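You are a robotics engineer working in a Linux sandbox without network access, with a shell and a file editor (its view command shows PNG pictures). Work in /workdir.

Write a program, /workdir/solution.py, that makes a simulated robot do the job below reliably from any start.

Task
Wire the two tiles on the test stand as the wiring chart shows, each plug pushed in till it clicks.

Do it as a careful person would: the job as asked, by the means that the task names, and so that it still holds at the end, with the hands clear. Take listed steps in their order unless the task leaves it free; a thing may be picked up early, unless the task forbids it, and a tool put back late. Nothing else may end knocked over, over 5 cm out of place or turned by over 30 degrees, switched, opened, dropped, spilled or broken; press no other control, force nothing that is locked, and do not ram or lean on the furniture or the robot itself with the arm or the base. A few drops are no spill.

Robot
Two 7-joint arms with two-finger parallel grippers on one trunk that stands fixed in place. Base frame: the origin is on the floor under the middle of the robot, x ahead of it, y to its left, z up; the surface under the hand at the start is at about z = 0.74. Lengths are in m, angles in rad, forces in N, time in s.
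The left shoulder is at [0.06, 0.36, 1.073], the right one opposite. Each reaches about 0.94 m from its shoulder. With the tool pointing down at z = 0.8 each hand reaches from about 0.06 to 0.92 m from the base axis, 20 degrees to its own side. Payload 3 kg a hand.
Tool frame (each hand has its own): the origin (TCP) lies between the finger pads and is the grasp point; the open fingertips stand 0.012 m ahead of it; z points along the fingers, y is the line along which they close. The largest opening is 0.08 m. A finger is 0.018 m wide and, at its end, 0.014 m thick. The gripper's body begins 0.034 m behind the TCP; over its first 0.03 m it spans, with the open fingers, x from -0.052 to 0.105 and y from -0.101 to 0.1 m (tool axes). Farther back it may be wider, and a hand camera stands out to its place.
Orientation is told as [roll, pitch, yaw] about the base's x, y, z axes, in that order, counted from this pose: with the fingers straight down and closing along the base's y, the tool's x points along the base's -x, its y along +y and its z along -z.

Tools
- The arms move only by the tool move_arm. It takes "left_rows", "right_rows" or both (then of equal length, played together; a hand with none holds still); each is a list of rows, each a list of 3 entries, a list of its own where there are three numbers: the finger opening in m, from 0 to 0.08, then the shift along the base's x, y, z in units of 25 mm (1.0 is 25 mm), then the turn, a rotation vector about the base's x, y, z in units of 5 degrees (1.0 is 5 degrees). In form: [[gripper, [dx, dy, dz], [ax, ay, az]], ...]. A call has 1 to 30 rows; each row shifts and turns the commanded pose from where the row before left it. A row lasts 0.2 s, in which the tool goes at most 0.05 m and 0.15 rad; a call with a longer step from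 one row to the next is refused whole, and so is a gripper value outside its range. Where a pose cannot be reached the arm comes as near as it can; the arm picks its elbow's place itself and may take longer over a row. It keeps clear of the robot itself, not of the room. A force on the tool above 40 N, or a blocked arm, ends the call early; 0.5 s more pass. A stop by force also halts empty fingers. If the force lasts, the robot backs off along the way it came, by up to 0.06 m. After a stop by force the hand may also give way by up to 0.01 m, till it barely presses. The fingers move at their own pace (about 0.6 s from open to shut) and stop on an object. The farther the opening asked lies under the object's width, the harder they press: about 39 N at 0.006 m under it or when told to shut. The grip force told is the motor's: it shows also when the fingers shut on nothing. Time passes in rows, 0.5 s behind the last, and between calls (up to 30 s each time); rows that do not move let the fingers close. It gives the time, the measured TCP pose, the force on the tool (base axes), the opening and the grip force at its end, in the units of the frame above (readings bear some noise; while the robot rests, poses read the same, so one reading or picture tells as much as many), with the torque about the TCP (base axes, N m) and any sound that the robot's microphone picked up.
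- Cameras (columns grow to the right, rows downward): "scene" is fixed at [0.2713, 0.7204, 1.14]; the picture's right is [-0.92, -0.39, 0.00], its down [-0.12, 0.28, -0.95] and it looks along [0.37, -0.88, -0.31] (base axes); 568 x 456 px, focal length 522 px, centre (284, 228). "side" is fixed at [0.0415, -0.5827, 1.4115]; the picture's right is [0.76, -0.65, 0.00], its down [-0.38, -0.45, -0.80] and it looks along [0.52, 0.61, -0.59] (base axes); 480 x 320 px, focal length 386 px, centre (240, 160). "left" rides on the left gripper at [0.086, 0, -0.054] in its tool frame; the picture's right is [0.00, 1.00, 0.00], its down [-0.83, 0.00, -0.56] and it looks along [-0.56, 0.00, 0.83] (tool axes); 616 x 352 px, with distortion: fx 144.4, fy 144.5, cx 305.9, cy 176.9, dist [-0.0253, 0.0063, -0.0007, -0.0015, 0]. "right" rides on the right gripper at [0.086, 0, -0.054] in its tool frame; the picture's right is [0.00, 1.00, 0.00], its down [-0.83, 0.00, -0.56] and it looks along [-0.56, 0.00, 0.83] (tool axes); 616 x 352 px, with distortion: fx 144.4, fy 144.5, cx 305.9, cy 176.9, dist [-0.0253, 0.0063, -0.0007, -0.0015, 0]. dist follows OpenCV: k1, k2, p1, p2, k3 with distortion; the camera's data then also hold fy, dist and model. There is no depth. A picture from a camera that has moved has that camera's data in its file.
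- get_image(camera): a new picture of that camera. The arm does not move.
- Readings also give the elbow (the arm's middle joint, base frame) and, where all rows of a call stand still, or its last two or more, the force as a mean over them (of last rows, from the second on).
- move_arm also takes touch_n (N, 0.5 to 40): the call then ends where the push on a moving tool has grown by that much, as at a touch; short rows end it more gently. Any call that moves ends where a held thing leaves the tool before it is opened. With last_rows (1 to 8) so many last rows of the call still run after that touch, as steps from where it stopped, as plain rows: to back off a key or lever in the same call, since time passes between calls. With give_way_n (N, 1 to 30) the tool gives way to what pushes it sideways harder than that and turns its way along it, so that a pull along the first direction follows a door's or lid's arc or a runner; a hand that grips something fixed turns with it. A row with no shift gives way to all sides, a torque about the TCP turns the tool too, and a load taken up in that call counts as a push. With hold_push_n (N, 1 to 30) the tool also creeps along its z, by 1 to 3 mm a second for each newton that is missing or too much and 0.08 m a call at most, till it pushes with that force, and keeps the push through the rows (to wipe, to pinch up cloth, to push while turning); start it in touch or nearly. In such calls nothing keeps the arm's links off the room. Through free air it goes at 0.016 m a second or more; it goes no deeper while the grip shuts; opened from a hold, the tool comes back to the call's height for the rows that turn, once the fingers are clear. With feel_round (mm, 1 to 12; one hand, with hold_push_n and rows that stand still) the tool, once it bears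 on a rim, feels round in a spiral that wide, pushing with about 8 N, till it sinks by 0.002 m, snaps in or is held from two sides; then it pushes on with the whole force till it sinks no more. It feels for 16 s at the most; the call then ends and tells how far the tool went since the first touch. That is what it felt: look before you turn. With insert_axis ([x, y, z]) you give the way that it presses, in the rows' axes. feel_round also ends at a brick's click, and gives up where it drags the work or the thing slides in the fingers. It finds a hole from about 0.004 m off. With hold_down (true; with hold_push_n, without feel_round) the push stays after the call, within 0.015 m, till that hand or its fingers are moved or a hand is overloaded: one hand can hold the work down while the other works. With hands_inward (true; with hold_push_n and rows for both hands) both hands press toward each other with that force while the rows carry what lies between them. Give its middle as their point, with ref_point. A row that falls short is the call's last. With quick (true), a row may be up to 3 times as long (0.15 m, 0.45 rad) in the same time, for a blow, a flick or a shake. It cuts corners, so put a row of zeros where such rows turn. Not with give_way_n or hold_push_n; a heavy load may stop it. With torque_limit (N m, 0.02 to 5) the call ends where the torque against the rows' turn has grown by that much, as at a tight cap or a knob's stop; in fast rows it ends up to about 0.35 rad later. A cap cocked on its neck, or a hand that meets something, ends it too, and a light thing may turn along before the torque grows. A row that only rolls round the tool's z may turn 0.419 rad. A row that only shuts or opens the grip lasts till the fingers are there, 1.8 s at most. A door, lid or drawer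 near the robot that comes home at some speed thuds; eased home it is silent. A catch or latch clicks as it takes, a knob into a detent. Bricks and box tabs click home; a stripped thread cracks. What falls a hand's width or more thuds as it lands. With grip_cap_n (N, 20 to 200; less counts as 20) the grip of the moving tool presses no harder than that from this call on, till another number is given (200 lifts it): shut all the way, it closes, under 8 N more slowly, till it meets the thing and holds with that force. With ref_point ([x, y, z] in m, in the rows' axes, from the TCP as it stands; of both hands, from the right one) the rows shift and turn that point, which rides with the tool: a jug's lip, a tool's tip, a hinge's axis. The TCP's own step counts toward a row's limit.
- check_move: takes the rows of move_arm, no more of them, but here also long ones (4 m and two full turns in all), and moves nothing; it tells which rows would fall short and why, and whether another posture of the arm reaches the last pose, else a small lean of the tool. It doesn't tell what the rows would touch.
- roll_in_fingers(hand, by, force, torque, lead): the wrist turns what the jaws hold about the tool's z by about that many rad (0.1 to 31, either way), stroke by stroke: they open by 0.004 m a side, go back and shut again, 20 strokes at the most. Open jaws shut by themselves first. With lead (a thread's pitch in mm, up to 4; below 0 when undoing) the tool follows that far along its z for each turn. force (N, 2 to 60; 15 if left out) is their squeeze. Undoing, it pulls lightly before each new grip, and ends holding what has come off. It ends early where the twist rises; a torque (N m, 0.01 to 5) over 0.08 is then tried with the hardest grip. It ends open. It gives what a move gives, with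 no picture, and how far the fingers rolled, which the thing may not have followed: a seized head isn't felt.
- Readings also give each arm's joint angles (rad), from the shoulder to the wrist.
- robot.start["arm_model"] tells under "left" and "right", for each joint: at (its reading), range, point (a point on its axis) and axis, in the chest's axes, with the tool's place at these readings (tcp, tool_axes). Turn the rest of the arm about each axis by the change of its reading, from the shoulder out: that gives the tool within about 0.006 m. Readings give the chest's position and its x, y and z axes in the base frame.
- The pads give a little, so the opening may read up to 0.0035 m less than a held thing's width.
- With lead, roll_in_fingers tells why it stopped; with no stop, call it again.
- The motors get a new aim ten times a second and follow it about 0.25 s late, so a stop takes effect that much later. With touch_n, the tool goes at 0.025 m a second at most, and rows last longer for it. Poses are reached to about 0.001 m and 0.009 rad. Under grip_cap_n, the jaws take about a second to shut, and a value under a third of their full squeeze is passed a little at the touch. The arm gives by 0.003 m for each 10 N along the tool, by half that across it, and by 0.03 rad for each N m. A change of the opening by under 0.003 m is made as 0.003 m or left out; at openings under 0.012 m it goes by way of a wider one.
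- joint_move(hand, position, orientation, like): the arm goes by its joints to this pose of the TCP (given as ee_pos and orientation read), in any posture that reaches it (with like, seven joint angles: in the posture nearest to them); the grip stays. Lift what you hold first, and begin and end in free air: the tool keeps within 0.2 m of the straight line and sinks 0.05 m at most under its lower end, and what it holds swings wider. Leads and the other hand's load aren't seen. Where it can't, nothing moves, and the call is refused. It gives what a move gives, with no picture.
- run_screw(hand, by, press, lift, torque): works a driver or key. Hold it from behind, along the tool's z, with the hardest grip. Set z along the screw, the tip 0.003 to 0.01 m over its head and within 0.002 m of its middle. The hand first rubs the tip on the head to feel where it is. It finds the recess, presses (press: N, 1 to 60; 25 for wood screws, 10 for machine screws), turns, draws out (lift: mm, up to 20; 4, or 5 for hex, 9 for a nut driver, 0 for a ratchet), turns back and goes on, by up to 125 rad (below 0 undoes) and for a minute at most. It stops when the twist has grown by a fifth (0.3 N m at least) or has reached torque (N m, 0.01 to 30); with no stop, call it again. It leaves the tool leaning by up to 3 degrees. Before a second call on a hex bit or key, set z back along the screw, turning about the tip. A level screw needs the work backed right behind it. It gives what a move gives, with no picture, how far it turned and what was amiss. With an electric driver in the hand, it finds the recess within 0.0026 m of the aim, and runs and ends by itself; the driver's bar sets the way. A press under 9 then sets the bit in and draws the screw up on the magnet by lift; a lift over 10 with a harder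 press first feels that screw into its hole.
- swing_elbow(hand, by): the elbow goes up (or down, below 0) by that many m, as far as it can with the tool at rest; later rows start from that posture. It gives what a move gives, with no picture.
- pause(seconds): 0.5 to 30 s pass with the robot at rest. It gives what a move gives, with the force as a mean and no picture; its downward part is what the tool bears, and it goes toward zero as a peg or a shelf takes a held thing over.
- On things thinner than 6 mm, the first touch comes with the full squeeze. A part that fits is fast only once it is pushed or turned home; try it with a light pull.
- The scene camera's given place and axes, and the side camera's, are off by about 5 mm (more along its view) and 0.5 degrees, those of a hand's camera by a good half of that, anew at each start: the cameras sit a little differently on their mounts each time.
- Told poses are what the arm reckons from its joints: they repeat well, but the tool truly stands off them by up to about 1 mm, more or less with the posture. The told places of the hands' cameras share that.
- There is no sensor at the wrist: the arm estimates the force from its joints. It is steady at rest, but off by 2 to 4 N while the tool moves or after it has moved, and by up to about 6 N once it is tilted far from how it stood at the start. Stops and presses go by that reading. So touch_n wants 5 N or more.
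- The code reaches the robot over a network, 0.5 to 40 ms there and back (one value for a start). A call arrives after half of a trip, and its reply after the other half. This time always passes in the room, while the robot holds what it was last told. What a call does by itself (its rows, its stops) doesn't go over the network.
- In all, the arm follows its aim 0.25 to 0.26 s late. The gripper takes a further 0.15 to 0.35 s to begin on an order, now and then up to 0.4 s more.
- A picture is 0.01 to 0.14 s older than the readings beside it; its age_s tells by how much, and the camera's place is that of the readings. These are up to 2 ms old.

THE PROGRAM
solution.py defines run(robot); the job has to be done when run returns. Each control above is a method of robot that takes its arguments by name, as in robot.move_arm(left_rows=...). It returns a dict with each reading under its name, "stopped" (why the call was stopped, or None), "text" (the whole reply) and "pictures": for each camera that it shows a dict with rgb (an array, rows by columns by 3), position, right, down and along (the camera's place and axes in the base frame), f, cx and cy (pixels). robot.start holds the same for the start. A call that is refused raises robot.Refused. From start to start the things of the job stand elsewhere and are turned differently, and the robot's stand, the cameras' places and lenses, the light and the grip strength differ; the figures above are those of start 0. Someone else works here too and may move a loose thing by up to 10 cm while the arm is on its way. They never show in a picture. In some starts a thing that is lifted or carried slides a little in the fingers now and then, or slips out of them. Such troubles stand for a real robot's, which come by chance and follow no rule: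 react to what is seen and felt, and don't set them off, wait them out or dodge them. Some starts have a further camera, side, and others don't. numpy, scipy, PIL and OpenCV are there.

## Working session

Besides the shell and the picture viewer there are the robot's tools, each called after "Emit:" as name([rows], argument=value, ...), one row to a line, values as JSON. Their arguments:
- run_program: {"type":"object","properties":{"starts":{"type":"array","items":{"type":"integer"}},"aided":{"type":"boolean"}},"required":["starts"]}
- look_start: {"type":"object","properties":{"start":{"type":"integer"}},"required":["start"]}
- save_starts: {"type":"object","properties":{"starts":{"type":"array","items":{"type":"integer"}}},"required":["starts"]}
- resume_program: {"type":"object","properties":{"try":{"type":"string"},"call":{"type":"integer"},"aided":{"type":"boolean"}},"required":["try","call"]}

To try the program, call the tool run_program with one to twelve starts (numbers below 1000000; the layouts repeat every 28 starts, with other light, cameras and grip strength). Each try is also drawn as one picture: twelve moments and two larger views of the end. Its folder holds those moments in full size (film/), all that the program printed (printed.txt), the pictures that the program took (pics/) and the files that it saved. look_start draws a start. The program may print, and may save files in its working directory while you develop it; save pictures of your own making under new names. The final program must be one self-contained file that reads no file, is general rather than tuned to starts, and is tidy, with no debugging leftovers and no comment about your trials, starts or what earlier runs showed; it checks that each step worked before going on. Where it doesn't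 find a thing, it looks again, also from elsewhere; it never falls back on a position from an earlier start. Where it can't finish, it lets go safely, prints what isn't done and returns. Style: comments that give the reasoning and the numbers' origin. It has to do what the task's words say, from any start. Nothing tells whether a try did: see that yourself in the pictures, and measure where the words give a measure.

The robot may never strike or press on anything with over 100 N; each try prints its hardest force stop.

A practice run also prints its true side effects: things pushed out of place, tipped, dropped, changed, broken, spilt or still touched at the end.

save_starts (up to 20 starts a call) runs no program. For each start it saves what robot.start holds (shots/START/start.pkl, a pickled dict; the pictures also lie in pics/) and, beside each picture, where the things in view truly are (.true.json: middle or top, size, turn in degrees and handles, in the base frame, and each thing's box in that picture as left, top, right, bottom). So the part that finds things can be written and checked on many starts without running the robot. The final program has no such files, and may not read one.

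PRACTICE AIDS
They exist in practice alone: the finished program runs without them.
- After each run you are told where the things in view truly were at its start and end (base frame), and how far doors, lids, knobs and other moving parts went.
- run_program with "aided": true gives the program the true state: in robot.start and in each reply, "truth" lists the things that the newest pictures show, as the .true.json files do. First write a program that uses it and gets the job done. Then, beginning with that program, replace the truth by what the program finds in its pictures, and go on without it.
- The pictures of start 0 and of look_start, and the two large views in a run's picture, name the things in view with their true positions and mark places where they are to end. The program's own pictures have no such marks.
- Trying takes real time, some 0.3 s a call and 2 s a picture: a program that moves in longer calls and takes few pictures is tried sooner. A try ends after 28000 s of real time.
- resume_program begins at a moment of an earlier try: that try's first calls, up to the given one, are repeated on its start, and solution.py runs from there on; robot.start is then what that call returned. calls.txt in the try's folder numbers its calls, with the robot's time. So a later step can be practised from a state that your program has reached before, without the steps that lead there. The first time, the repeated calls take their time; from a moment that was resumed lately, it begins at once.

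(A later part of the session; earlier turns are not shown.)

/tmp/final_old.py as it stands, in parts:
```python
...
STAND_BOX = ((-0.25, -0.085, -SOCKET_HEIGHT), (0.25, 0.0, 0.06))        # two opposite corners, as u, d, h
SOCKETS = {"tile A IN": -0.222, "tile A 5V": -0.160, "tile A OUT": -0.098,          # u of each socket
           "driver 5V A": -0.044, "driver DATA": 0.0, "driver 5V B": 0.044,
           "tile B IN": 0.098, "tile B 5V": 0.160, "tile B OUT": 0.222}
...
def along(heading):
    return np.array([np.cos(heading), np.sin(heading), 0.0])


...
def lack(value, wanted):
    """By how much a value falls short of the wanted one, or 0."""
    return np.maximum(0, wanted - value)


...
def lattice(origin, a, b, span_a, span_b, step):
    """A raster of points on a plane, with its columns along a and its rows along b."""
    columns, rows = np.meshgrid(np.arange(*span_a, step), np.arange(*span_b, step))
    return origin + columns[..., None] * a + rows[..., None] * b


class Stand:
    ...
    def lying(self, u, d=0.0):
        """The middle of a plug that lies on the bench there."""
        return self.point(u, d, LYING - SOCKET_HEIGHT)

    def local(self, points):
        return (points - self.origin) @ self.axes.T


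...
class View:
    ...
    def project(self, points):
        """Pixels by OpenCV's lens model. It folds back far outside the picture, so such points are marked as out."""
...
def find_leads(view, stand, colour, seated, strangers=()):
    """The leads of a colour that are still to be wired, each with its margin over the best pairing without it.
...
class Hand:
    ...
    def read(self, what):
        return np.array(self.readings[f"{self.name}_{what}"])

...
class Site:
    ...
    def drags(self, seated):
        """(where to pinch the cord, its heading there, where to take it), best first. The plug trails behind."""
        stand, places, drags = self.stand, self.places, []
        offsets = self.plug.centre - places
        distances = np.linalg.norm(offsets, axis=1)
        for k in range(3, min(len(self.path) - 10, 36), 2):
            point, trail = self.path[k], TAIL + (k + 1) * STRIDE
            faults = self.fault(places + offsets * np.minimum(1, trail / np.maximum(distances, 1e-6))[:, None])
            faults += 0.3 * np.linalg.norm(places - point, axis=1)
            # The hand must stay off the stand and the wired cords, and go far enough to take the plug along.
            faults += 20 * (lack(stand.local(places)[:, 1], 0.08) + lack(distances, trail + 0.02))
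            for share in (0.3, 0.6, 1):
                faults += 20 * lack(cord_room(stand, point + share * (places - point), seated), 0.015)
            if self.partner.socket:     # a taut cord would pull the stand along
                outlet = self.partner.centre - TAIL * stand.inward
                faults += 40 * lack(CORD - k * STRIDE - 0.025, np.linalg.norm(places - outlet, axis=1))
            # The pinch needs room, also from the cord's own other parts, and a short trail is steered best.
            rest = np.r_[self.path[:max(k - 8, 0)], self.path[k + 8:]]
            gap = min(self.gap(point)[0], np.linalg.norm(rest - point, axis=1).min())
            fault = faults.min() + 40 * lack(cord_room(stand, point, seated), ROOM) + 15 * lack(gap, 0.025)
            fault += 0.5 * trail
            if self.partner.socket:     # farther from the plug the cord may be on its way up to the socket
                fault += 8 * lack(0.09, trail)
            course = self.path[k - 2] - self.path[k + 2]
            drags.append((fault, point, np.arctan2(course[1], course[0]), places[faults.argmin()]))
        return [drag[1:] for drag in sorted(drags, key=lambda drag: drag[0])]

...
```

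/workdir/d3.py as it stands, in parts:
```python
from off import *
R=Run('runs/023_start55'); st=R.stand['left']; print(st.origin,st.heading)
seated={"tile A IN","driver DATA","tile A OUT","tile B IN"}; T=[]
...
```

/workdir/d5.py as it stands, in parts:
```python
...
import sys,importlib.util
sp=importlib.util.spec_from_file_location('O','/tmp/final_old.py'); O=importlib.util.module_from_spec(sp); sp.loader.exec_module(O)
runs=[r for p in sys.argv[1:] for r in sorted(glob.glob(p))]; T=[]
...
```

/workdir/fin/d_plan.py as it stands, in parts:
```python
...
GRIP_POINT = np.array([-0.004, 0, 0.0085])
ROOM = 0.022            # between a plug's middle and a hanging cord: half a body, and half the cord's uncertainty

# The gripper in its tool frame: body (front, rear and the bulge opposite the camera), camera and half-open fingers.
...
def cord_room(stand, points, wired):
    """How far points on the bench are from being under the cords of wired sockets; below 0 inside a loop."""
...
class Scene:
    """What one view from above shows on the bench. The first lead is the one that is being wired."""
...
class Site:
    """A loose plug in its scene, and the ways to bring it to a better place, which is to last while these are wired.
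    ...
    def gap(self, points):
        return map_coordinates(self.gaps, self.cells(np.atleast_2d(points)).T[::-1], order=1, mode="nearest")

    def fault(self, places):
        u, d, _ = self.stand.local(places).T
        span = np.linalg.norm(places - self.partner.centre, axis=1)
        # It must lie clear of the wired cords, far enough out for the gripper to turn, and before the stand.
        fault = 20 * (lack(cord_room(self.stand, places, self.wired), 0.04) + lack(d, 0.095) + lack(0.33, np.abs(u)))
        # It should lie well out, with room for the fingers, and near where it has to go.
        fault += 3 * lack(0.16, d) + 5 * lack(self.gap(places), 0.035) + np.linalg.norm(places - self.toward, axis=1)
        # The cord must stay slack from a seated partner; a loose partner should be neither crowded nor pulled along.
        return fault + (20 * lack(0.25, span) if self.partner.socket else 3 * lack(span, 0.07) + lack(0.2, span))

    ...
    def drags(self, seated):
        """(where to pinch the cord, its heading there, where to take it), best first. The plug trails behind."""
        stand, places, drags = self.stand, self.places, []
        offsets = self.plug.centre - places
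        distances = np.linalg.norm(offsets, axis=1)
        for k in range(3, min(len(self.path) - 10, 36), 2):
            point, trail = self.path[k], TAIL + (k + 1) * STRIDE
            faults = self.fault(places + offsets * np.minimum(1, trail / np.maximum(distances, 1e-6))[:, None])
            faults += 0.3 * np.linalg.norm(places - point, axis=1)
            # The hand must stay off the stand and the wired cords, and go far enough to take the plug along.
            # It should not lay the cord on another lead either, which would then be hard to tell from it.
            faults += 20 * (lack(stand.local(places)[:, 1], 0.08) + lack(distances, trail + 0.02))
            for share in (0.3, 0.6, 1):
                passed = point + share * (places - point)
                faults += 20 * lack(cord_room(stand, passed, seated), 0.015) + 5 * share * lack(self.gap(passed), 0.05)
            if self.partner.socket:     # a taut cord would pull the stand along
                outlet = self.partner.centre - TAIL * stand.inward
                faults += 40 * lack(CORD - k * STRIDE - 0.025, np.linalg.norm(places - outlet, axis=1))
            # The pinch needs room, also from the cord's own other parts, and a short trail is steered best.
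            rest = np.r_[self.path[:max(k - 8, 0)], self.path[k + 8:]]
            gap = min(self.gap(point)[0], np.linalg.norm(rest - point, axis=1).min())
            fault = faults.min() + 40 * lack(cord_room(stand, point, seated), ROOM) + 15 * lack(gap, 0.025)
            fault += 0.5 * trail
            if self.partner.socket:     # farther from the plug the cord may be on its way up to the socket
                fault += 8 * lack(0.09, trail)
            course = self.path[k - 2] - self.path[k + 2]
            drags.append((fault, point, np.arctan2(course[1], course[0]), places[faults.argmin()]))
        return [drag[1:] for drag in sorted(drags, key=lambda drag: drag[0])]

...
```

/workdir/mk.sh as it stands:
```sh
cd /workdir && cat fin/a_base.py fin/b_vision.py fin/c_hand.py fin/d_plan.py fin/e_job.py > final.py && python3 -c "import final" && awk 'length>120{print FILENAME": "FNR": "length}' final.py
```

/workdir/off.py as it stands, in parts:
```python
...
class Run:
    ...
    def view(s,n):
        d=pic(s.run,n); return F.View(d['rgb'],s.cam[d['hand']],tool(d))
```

View /workdir/v/m.png

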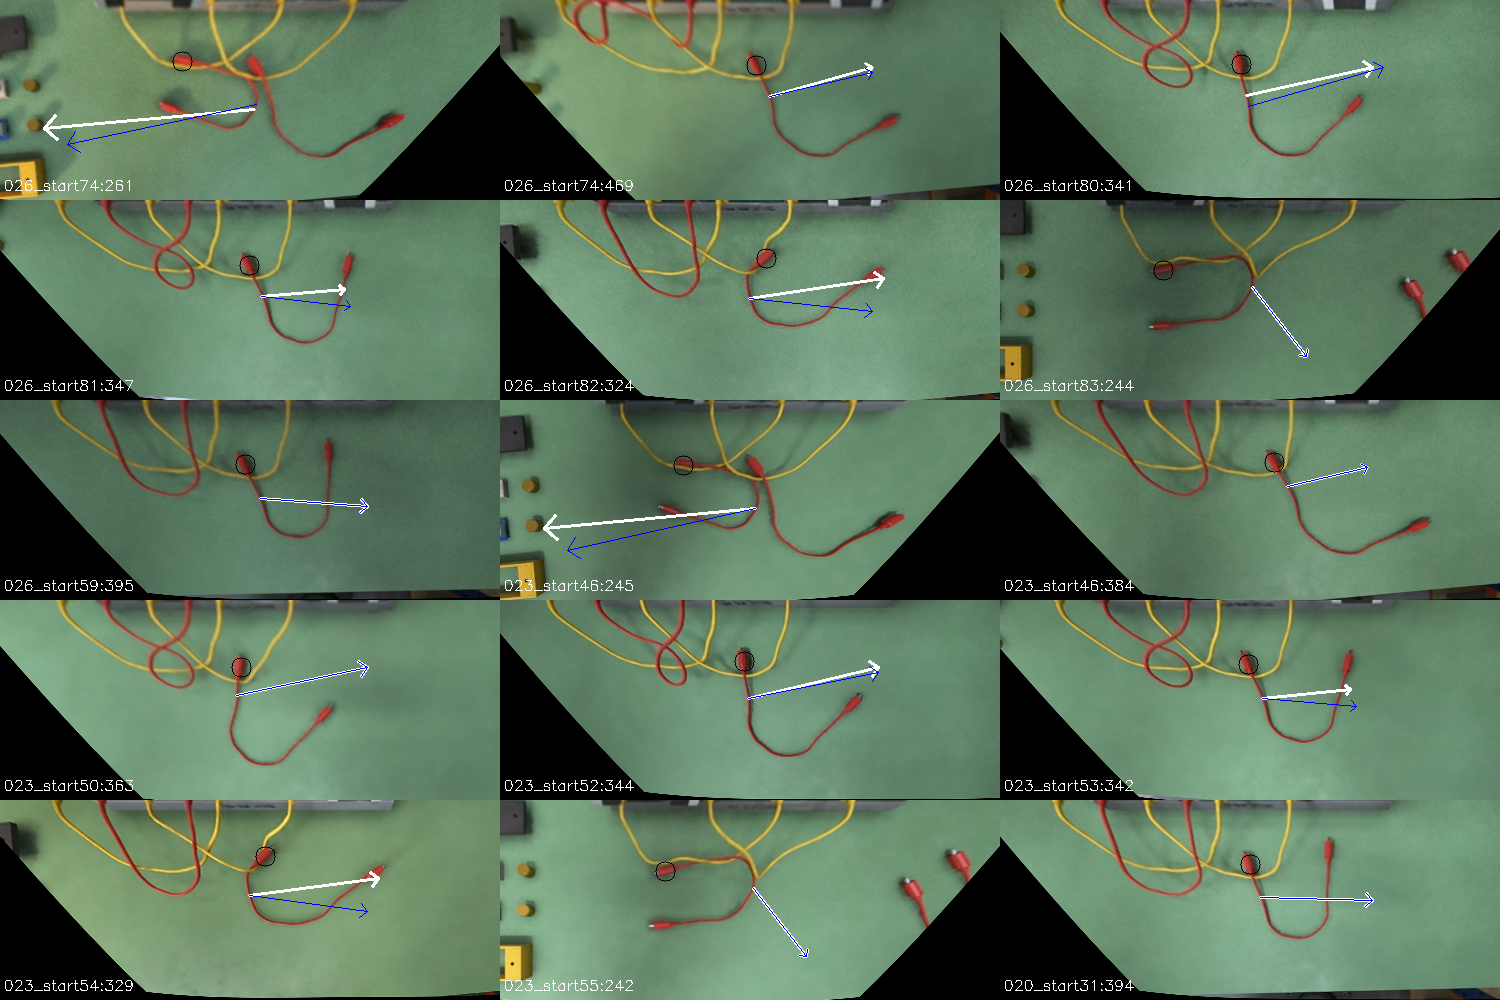

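```bash
cd /workdir && python - <<'EOF'
p='fin/d_plan.py'; s=open(p).read()
old='''            # The hand must stay off the stand and the wired cords, and go far enough to take the plug along.
            # It should not lay the cord on another lead either, which would then be hard to tell from it.
            faults += 20 * (lack(stand.local(places)[:, 1], 0.08) + lack(distances, trail + 0.02))
'''
new='''            # The hand must stay before the stand and off the wired cords, and go far enough to take the plug along.
            # It should not lay the cord on another lead either, which would then be hard to tell from it.
            faults += 20 * (lack(d, 0.08) + lack(ASIDE, np.abs(u)) + lack(distances, trail + 0.02))
'''
assert old in s; s=s.replace(old,new)
old='''        distances = np.linalg.norm(offsets, axis=1)
        for k in range(3,'''
new='''        distances, (u, d, _) = np.linalg.norm(offsets, axis=1), stand.local(places).T
        for k in range(3,'''
assert old in s; s=s.replace(old,new)
old='''lack(d, 0.095) + lack(0.33, np.abs(u)))'''
assert old in s; s=s.replace(old,'''lack(d, 0.095) + lack(ASIDE, np.abs(u)))''')
old='''ROOM = 0.022            # between a plug's middle and a hanging cord: half a body, and half the cord's uncertainty
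'''
assert old in s; s=s.replace(old,old+'''ASIDE = 0.33            # how far to either side things are laid: the stand's half length and a gripper's half width
''')
open(p,'w').write(s)
EOF
sh mk.sh
cat > d6.py <<'EOF'
from off import *
import sys,importlib.util
sp=importlib.util.spec_from_file_location('O','/tmp/final_old.py'); O=importlib.util.module_from_spec(sp); sp.loader.exec_module(O)
T=[]; se={s for c,l in F.CHART if c=='yellow' for s in l}
for run,n in (('runs/026_start74',261),('runs/023_start46',245),('runs/026_start83',244),('runs/023_start55',242)):
    R=Run(run); st=R.stand['left']; v=R.view(n); leads=F.find_leads(v,st,'red',se)
    lead=min(leads,key=lambda l:np.mean([st.local(p.centre)[0] for p in l.ends]))
    sc=F.Scene(v,st,[lead]+[l for l in leads if l is not lead])
    plug=min(lead.ends,key=lambda p:F.cord_room(st,p.centre,se))
    for sock,w in (('tile A 5V',se),('driver 5V A',se),('driver 5V A',se|{'tile A 5V'})):
        S=0.0018; pts=F.lattice(st.lying(0)-F.UP*0.005,st.right,-st.inward,(-0.45,0.45),(-0.02,0.34),S)
        px=v.project(pts).astype(np.float32); im=cv2.remap(v.rgb.clip(0,255).astype(np.uint8)[...,::-1],px[...,0],px[...,1],cv2.INTER_CUBIC)[:200,:500].copy()
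        c=lambda p:tuple(((st.local(p)[:2]-(-0.45,-0.02))/S).round().astype(int).tolist())
        for M,col in ((O,(255,255,255)),(F,(255,0,0))):
            a,h,b=M.Site(sc,lead,plug,w,sock).drags(se)[0]
            cv2.arrowedLine(im,c(a),c(b),col,2 if M is O else 1,tipLength=0.08)
        cv2.putText(im,f'{run[5:]} {sock} {len(w)}',(3,190),0,0.5,(255,255,255),1); T.append(im)
cv2.imwrite('v/m.png',np.vstack([np.hstack(T[i:i+3]) for i in range(0,len(T),3)]))
EOF
OMP_NUM_THREADS=1 python d6.py
```

```text
(no output)
```

View /workdir/v/m.png

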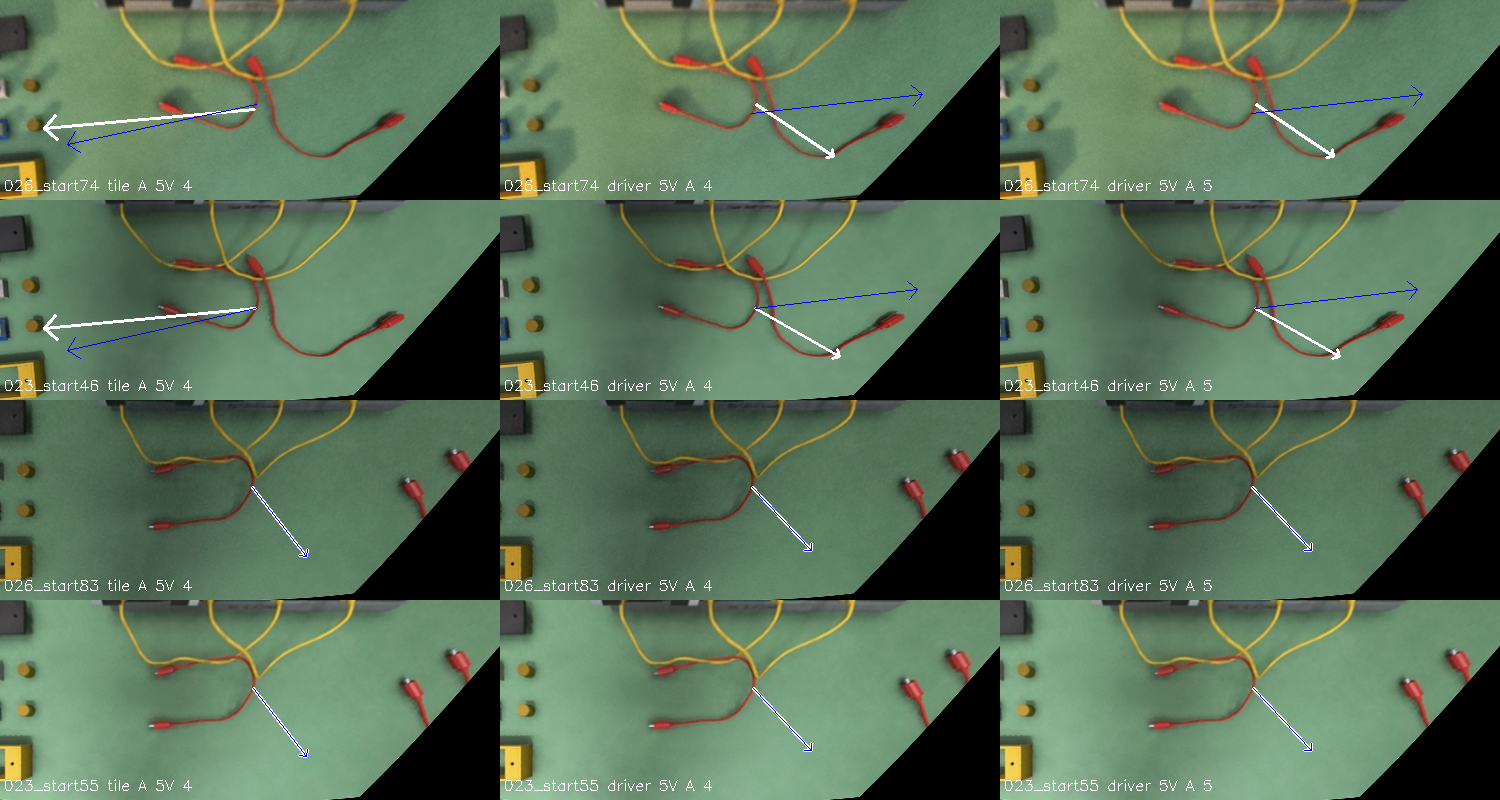

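```bash
cd /workdir && python - <<'EOF'
p='fin/d_plan.py'; s=open(p).read()
old='''            # It should not lay the cord on another lead either, which would then be hard to tell from it.
'''
assert old in s; s=s.replace(old,'')
old='''                passed = point + share * (places - point)
                faults += 20 * lack(cord_room(stand, passed, seated), 0.015) + 5 * share * lack(self.gap(passed), 0.05)
'''
new='''                faults += 20 * lack(cord_room(stand, point + share * (places - point), seated), 0.015)
'''
assert old in s; s=s.replace(old,new)
old='''            faults += 0.3 * np.linalg.norm(places - point, axis=1)
'''
new='''            # The stroke should be short, and end where the fingers have room to open.
            faults += 0.3 * np.linalg.norm(places - point, axis=1) + 3 * lack(self.gap(places), 0.03)
'''
assert old in s; s=s.replace(old,new)
open(p,'w').write(s)
EOF
sh mk.sh; OMP_NUM_THREADS=1 python d6.py; cp v/m.png v/m1.png;  OMP_NUM_THREADS=1 timeout 500 python d5.py 'runs/026_start8[012]' 'runs/026_start59' 'runs/023_start5[34]'; python -c "
import cv2,numpy as np
cv2.imwrite('v/m.png',np.vstack([cv2.imread('v/m1.png')[:400],cv2.imread('v/m.png')]))"; diff /tmp/final_old.py final.py
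```

```text
598a599
> CORD_GAP = 0.024            # the opening through which a cord slips even at 45 degrees to the 18 mm wide pads
746,747c747,748
<         """Open only a little, so as not to push the neighbours about, and rise."""
<         self.grip(min(max(self.opening, self.read("width") + 0.008), 0.08))
---
>         """Open only a little, so as not to push the neighbours about, but enough to free a cord, and rise."""
>         self.grip(min(max(self.opening, self.read("width") + 0.008, CORD_GAP), 0.08))
788a790
> ASIDE = 0.33            # how far to either side things are laid: the stand's half length and a gripper's half width
894c896
<         fault = 20 * (lack(cord_room(self.stand, places, self.wired), 0.04) + lack(d, 0.095) + lack(0.33, np.abs(u)))
---
>         fault = 20 * (lack(cord_room(self.stand, places, self.wired), 0.04) + lack(d, 0.095) + lack(ASIDE, np.abs(u)))
912c914
<         distances = np.linalg.norm(offsets, axis=1)
---
>         distances, (u, d, _) = np.linalg.norm(offsets, axis=1), stand.local(places).T
916,918c918,921
<             faults += 0.3 * np.linalg.norm(places - point, axis=1)
<             # The hand must stay off the stand and the wired cords, and go far enough to take the plug along.
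<             faults += 20 * (lack(stand.local(places)[:, 1], 0.08) + lack(distances, trail + 0.02))
---
>             # The stroke should be short, and end where the fingers have room to open.
>             faults += 0.3 * np.linalg.norm(places - point, axis=1) + 3 * lack(self.gap(places), 0.03)
>             # The hand must stay before the stand and off the wired cords, and go far enough to take the plug along.
>             faults += 20 * (lack(d, 0.08) + lack(ASIDE, np.abs(u)) + lack(distances, trail + 0.02))
1294c1297
<             if under_fingers(plugs, source, heading, 0.024):
---
>             if under_fingers(plugs, source, heading, CORD_GAP):
1296c1299
<             if stroke := self.begin_stroke(source, goal, heading, 0, 0.01, 0.024):
---
>             if stroke := self.begin_stroke(source, goal, heading, 0, 0.01, CORD_GAP):
1305d1307
<                 hand.grip(0.016)
```

View /workdir/v/m.png

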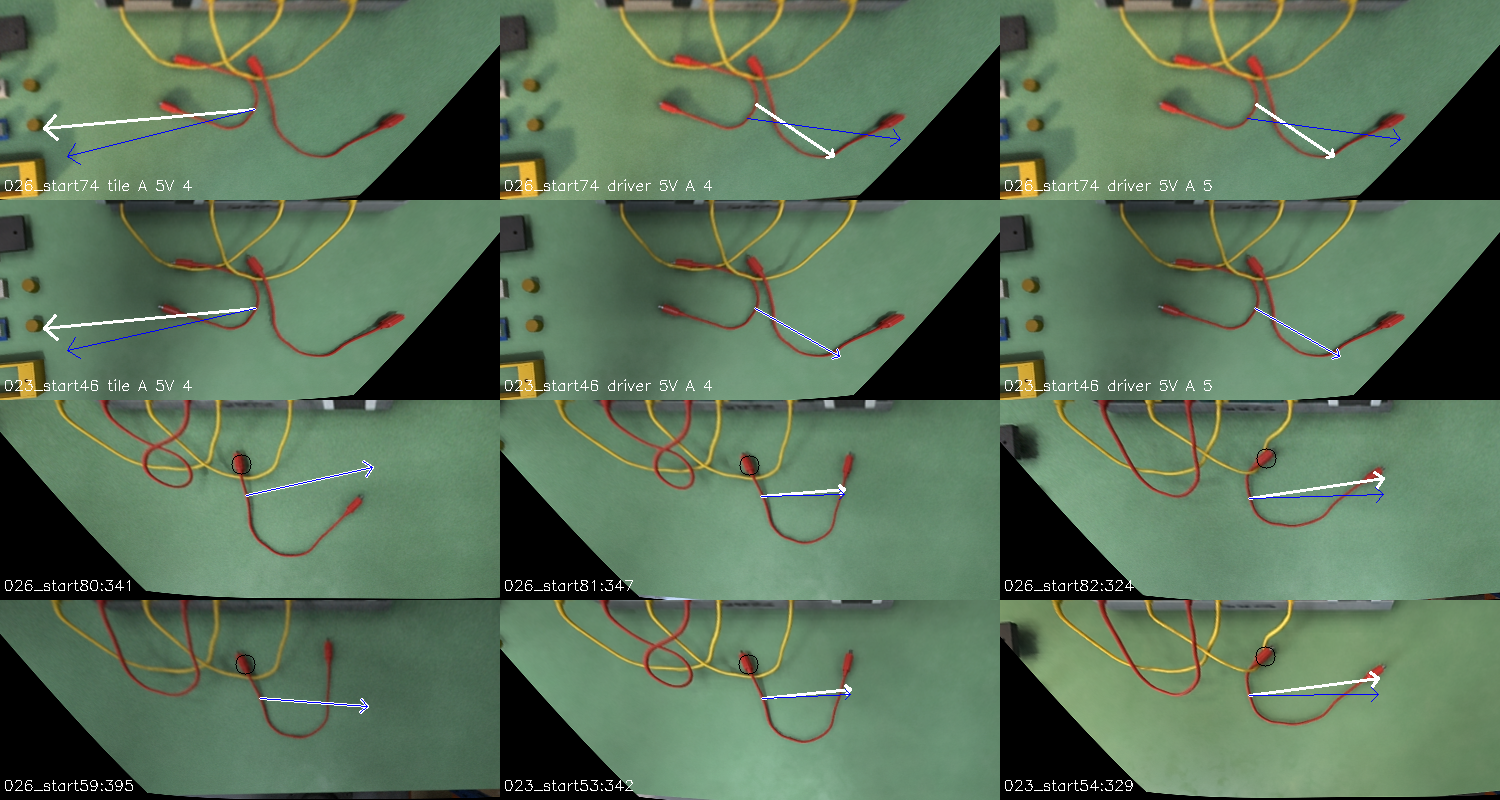

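```bash
cd /workdir && python - <<'EOF'
p='fin/d_plan.py'; s=open(p).read()
old='''            # The stroke should be short, and end where the fingers have room to open.
            faults += 0.3 * np.linalg.norm(places - point, axis=1) + 3 * lack(self.gap(places), 0.03)
'''
new='''            faults += 0.3 * np.linalg.norm(places - point, axis=1)
'''
assert old in s; s=s.replace(old,new); open(p,'w').write(s)
p='fin/c_hand.py'; s=open(p).read()
s=s.replace("CORD_GAP = 0.024            # the opening","CORD_GAP = 0.024            # the opening"); open(p,'w').write(s)
EOF
sh mk.sh; sed -n 593,602p final.py; sed -n 786,792p final.py; diff /tmp/final_old.py final.py | grep -c '^[<>]'; cp final.py solution.py; cp final.py old/final028.py; mkdir -p old/fin028; cp fin/*.py old/fin028/
```

```text
# ----------------------------------------------------------------------------------------------------------------------

FREE_AIR = TABLE + 0.19     # above the stand's top even if joint_move sinks by its 0.05 m
CARRY = TABLE + 0.122       # a plug carried this high clears the wired cords, and the camera looks down on the sockets
SKIM = TABLE + 0.035        # a plug carried this low clears lying things, and its cord stays on the bench
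TUG = 9                     # a touch that ends a move: twice the error of the force reading while the tool moves
CORD_GAP = 0.024            # the opening through which a cord slips even at 45 degrees to the 18 mm wide pads
STILL = (np.zeros(3), np.zeros(3))


# The TCP from the body's middle: so high that the leaning fingertips just clear the bench, and so far back that they
# close on the middle of the body.
GRIP_POINT = np.array([-0.004, 0, 0.0085])
ROOM = 0.022            # between a plug's middle and a hanging cord: half a body, and half the cord's uncertainty
ASIDE = 0.33            # how far to either side things are laid: the stand's half length and a gripper's half width

# The gripper in its tool frame: body (front, rear and the bulge opposite the camera), camera and half-open fingers.
19
```

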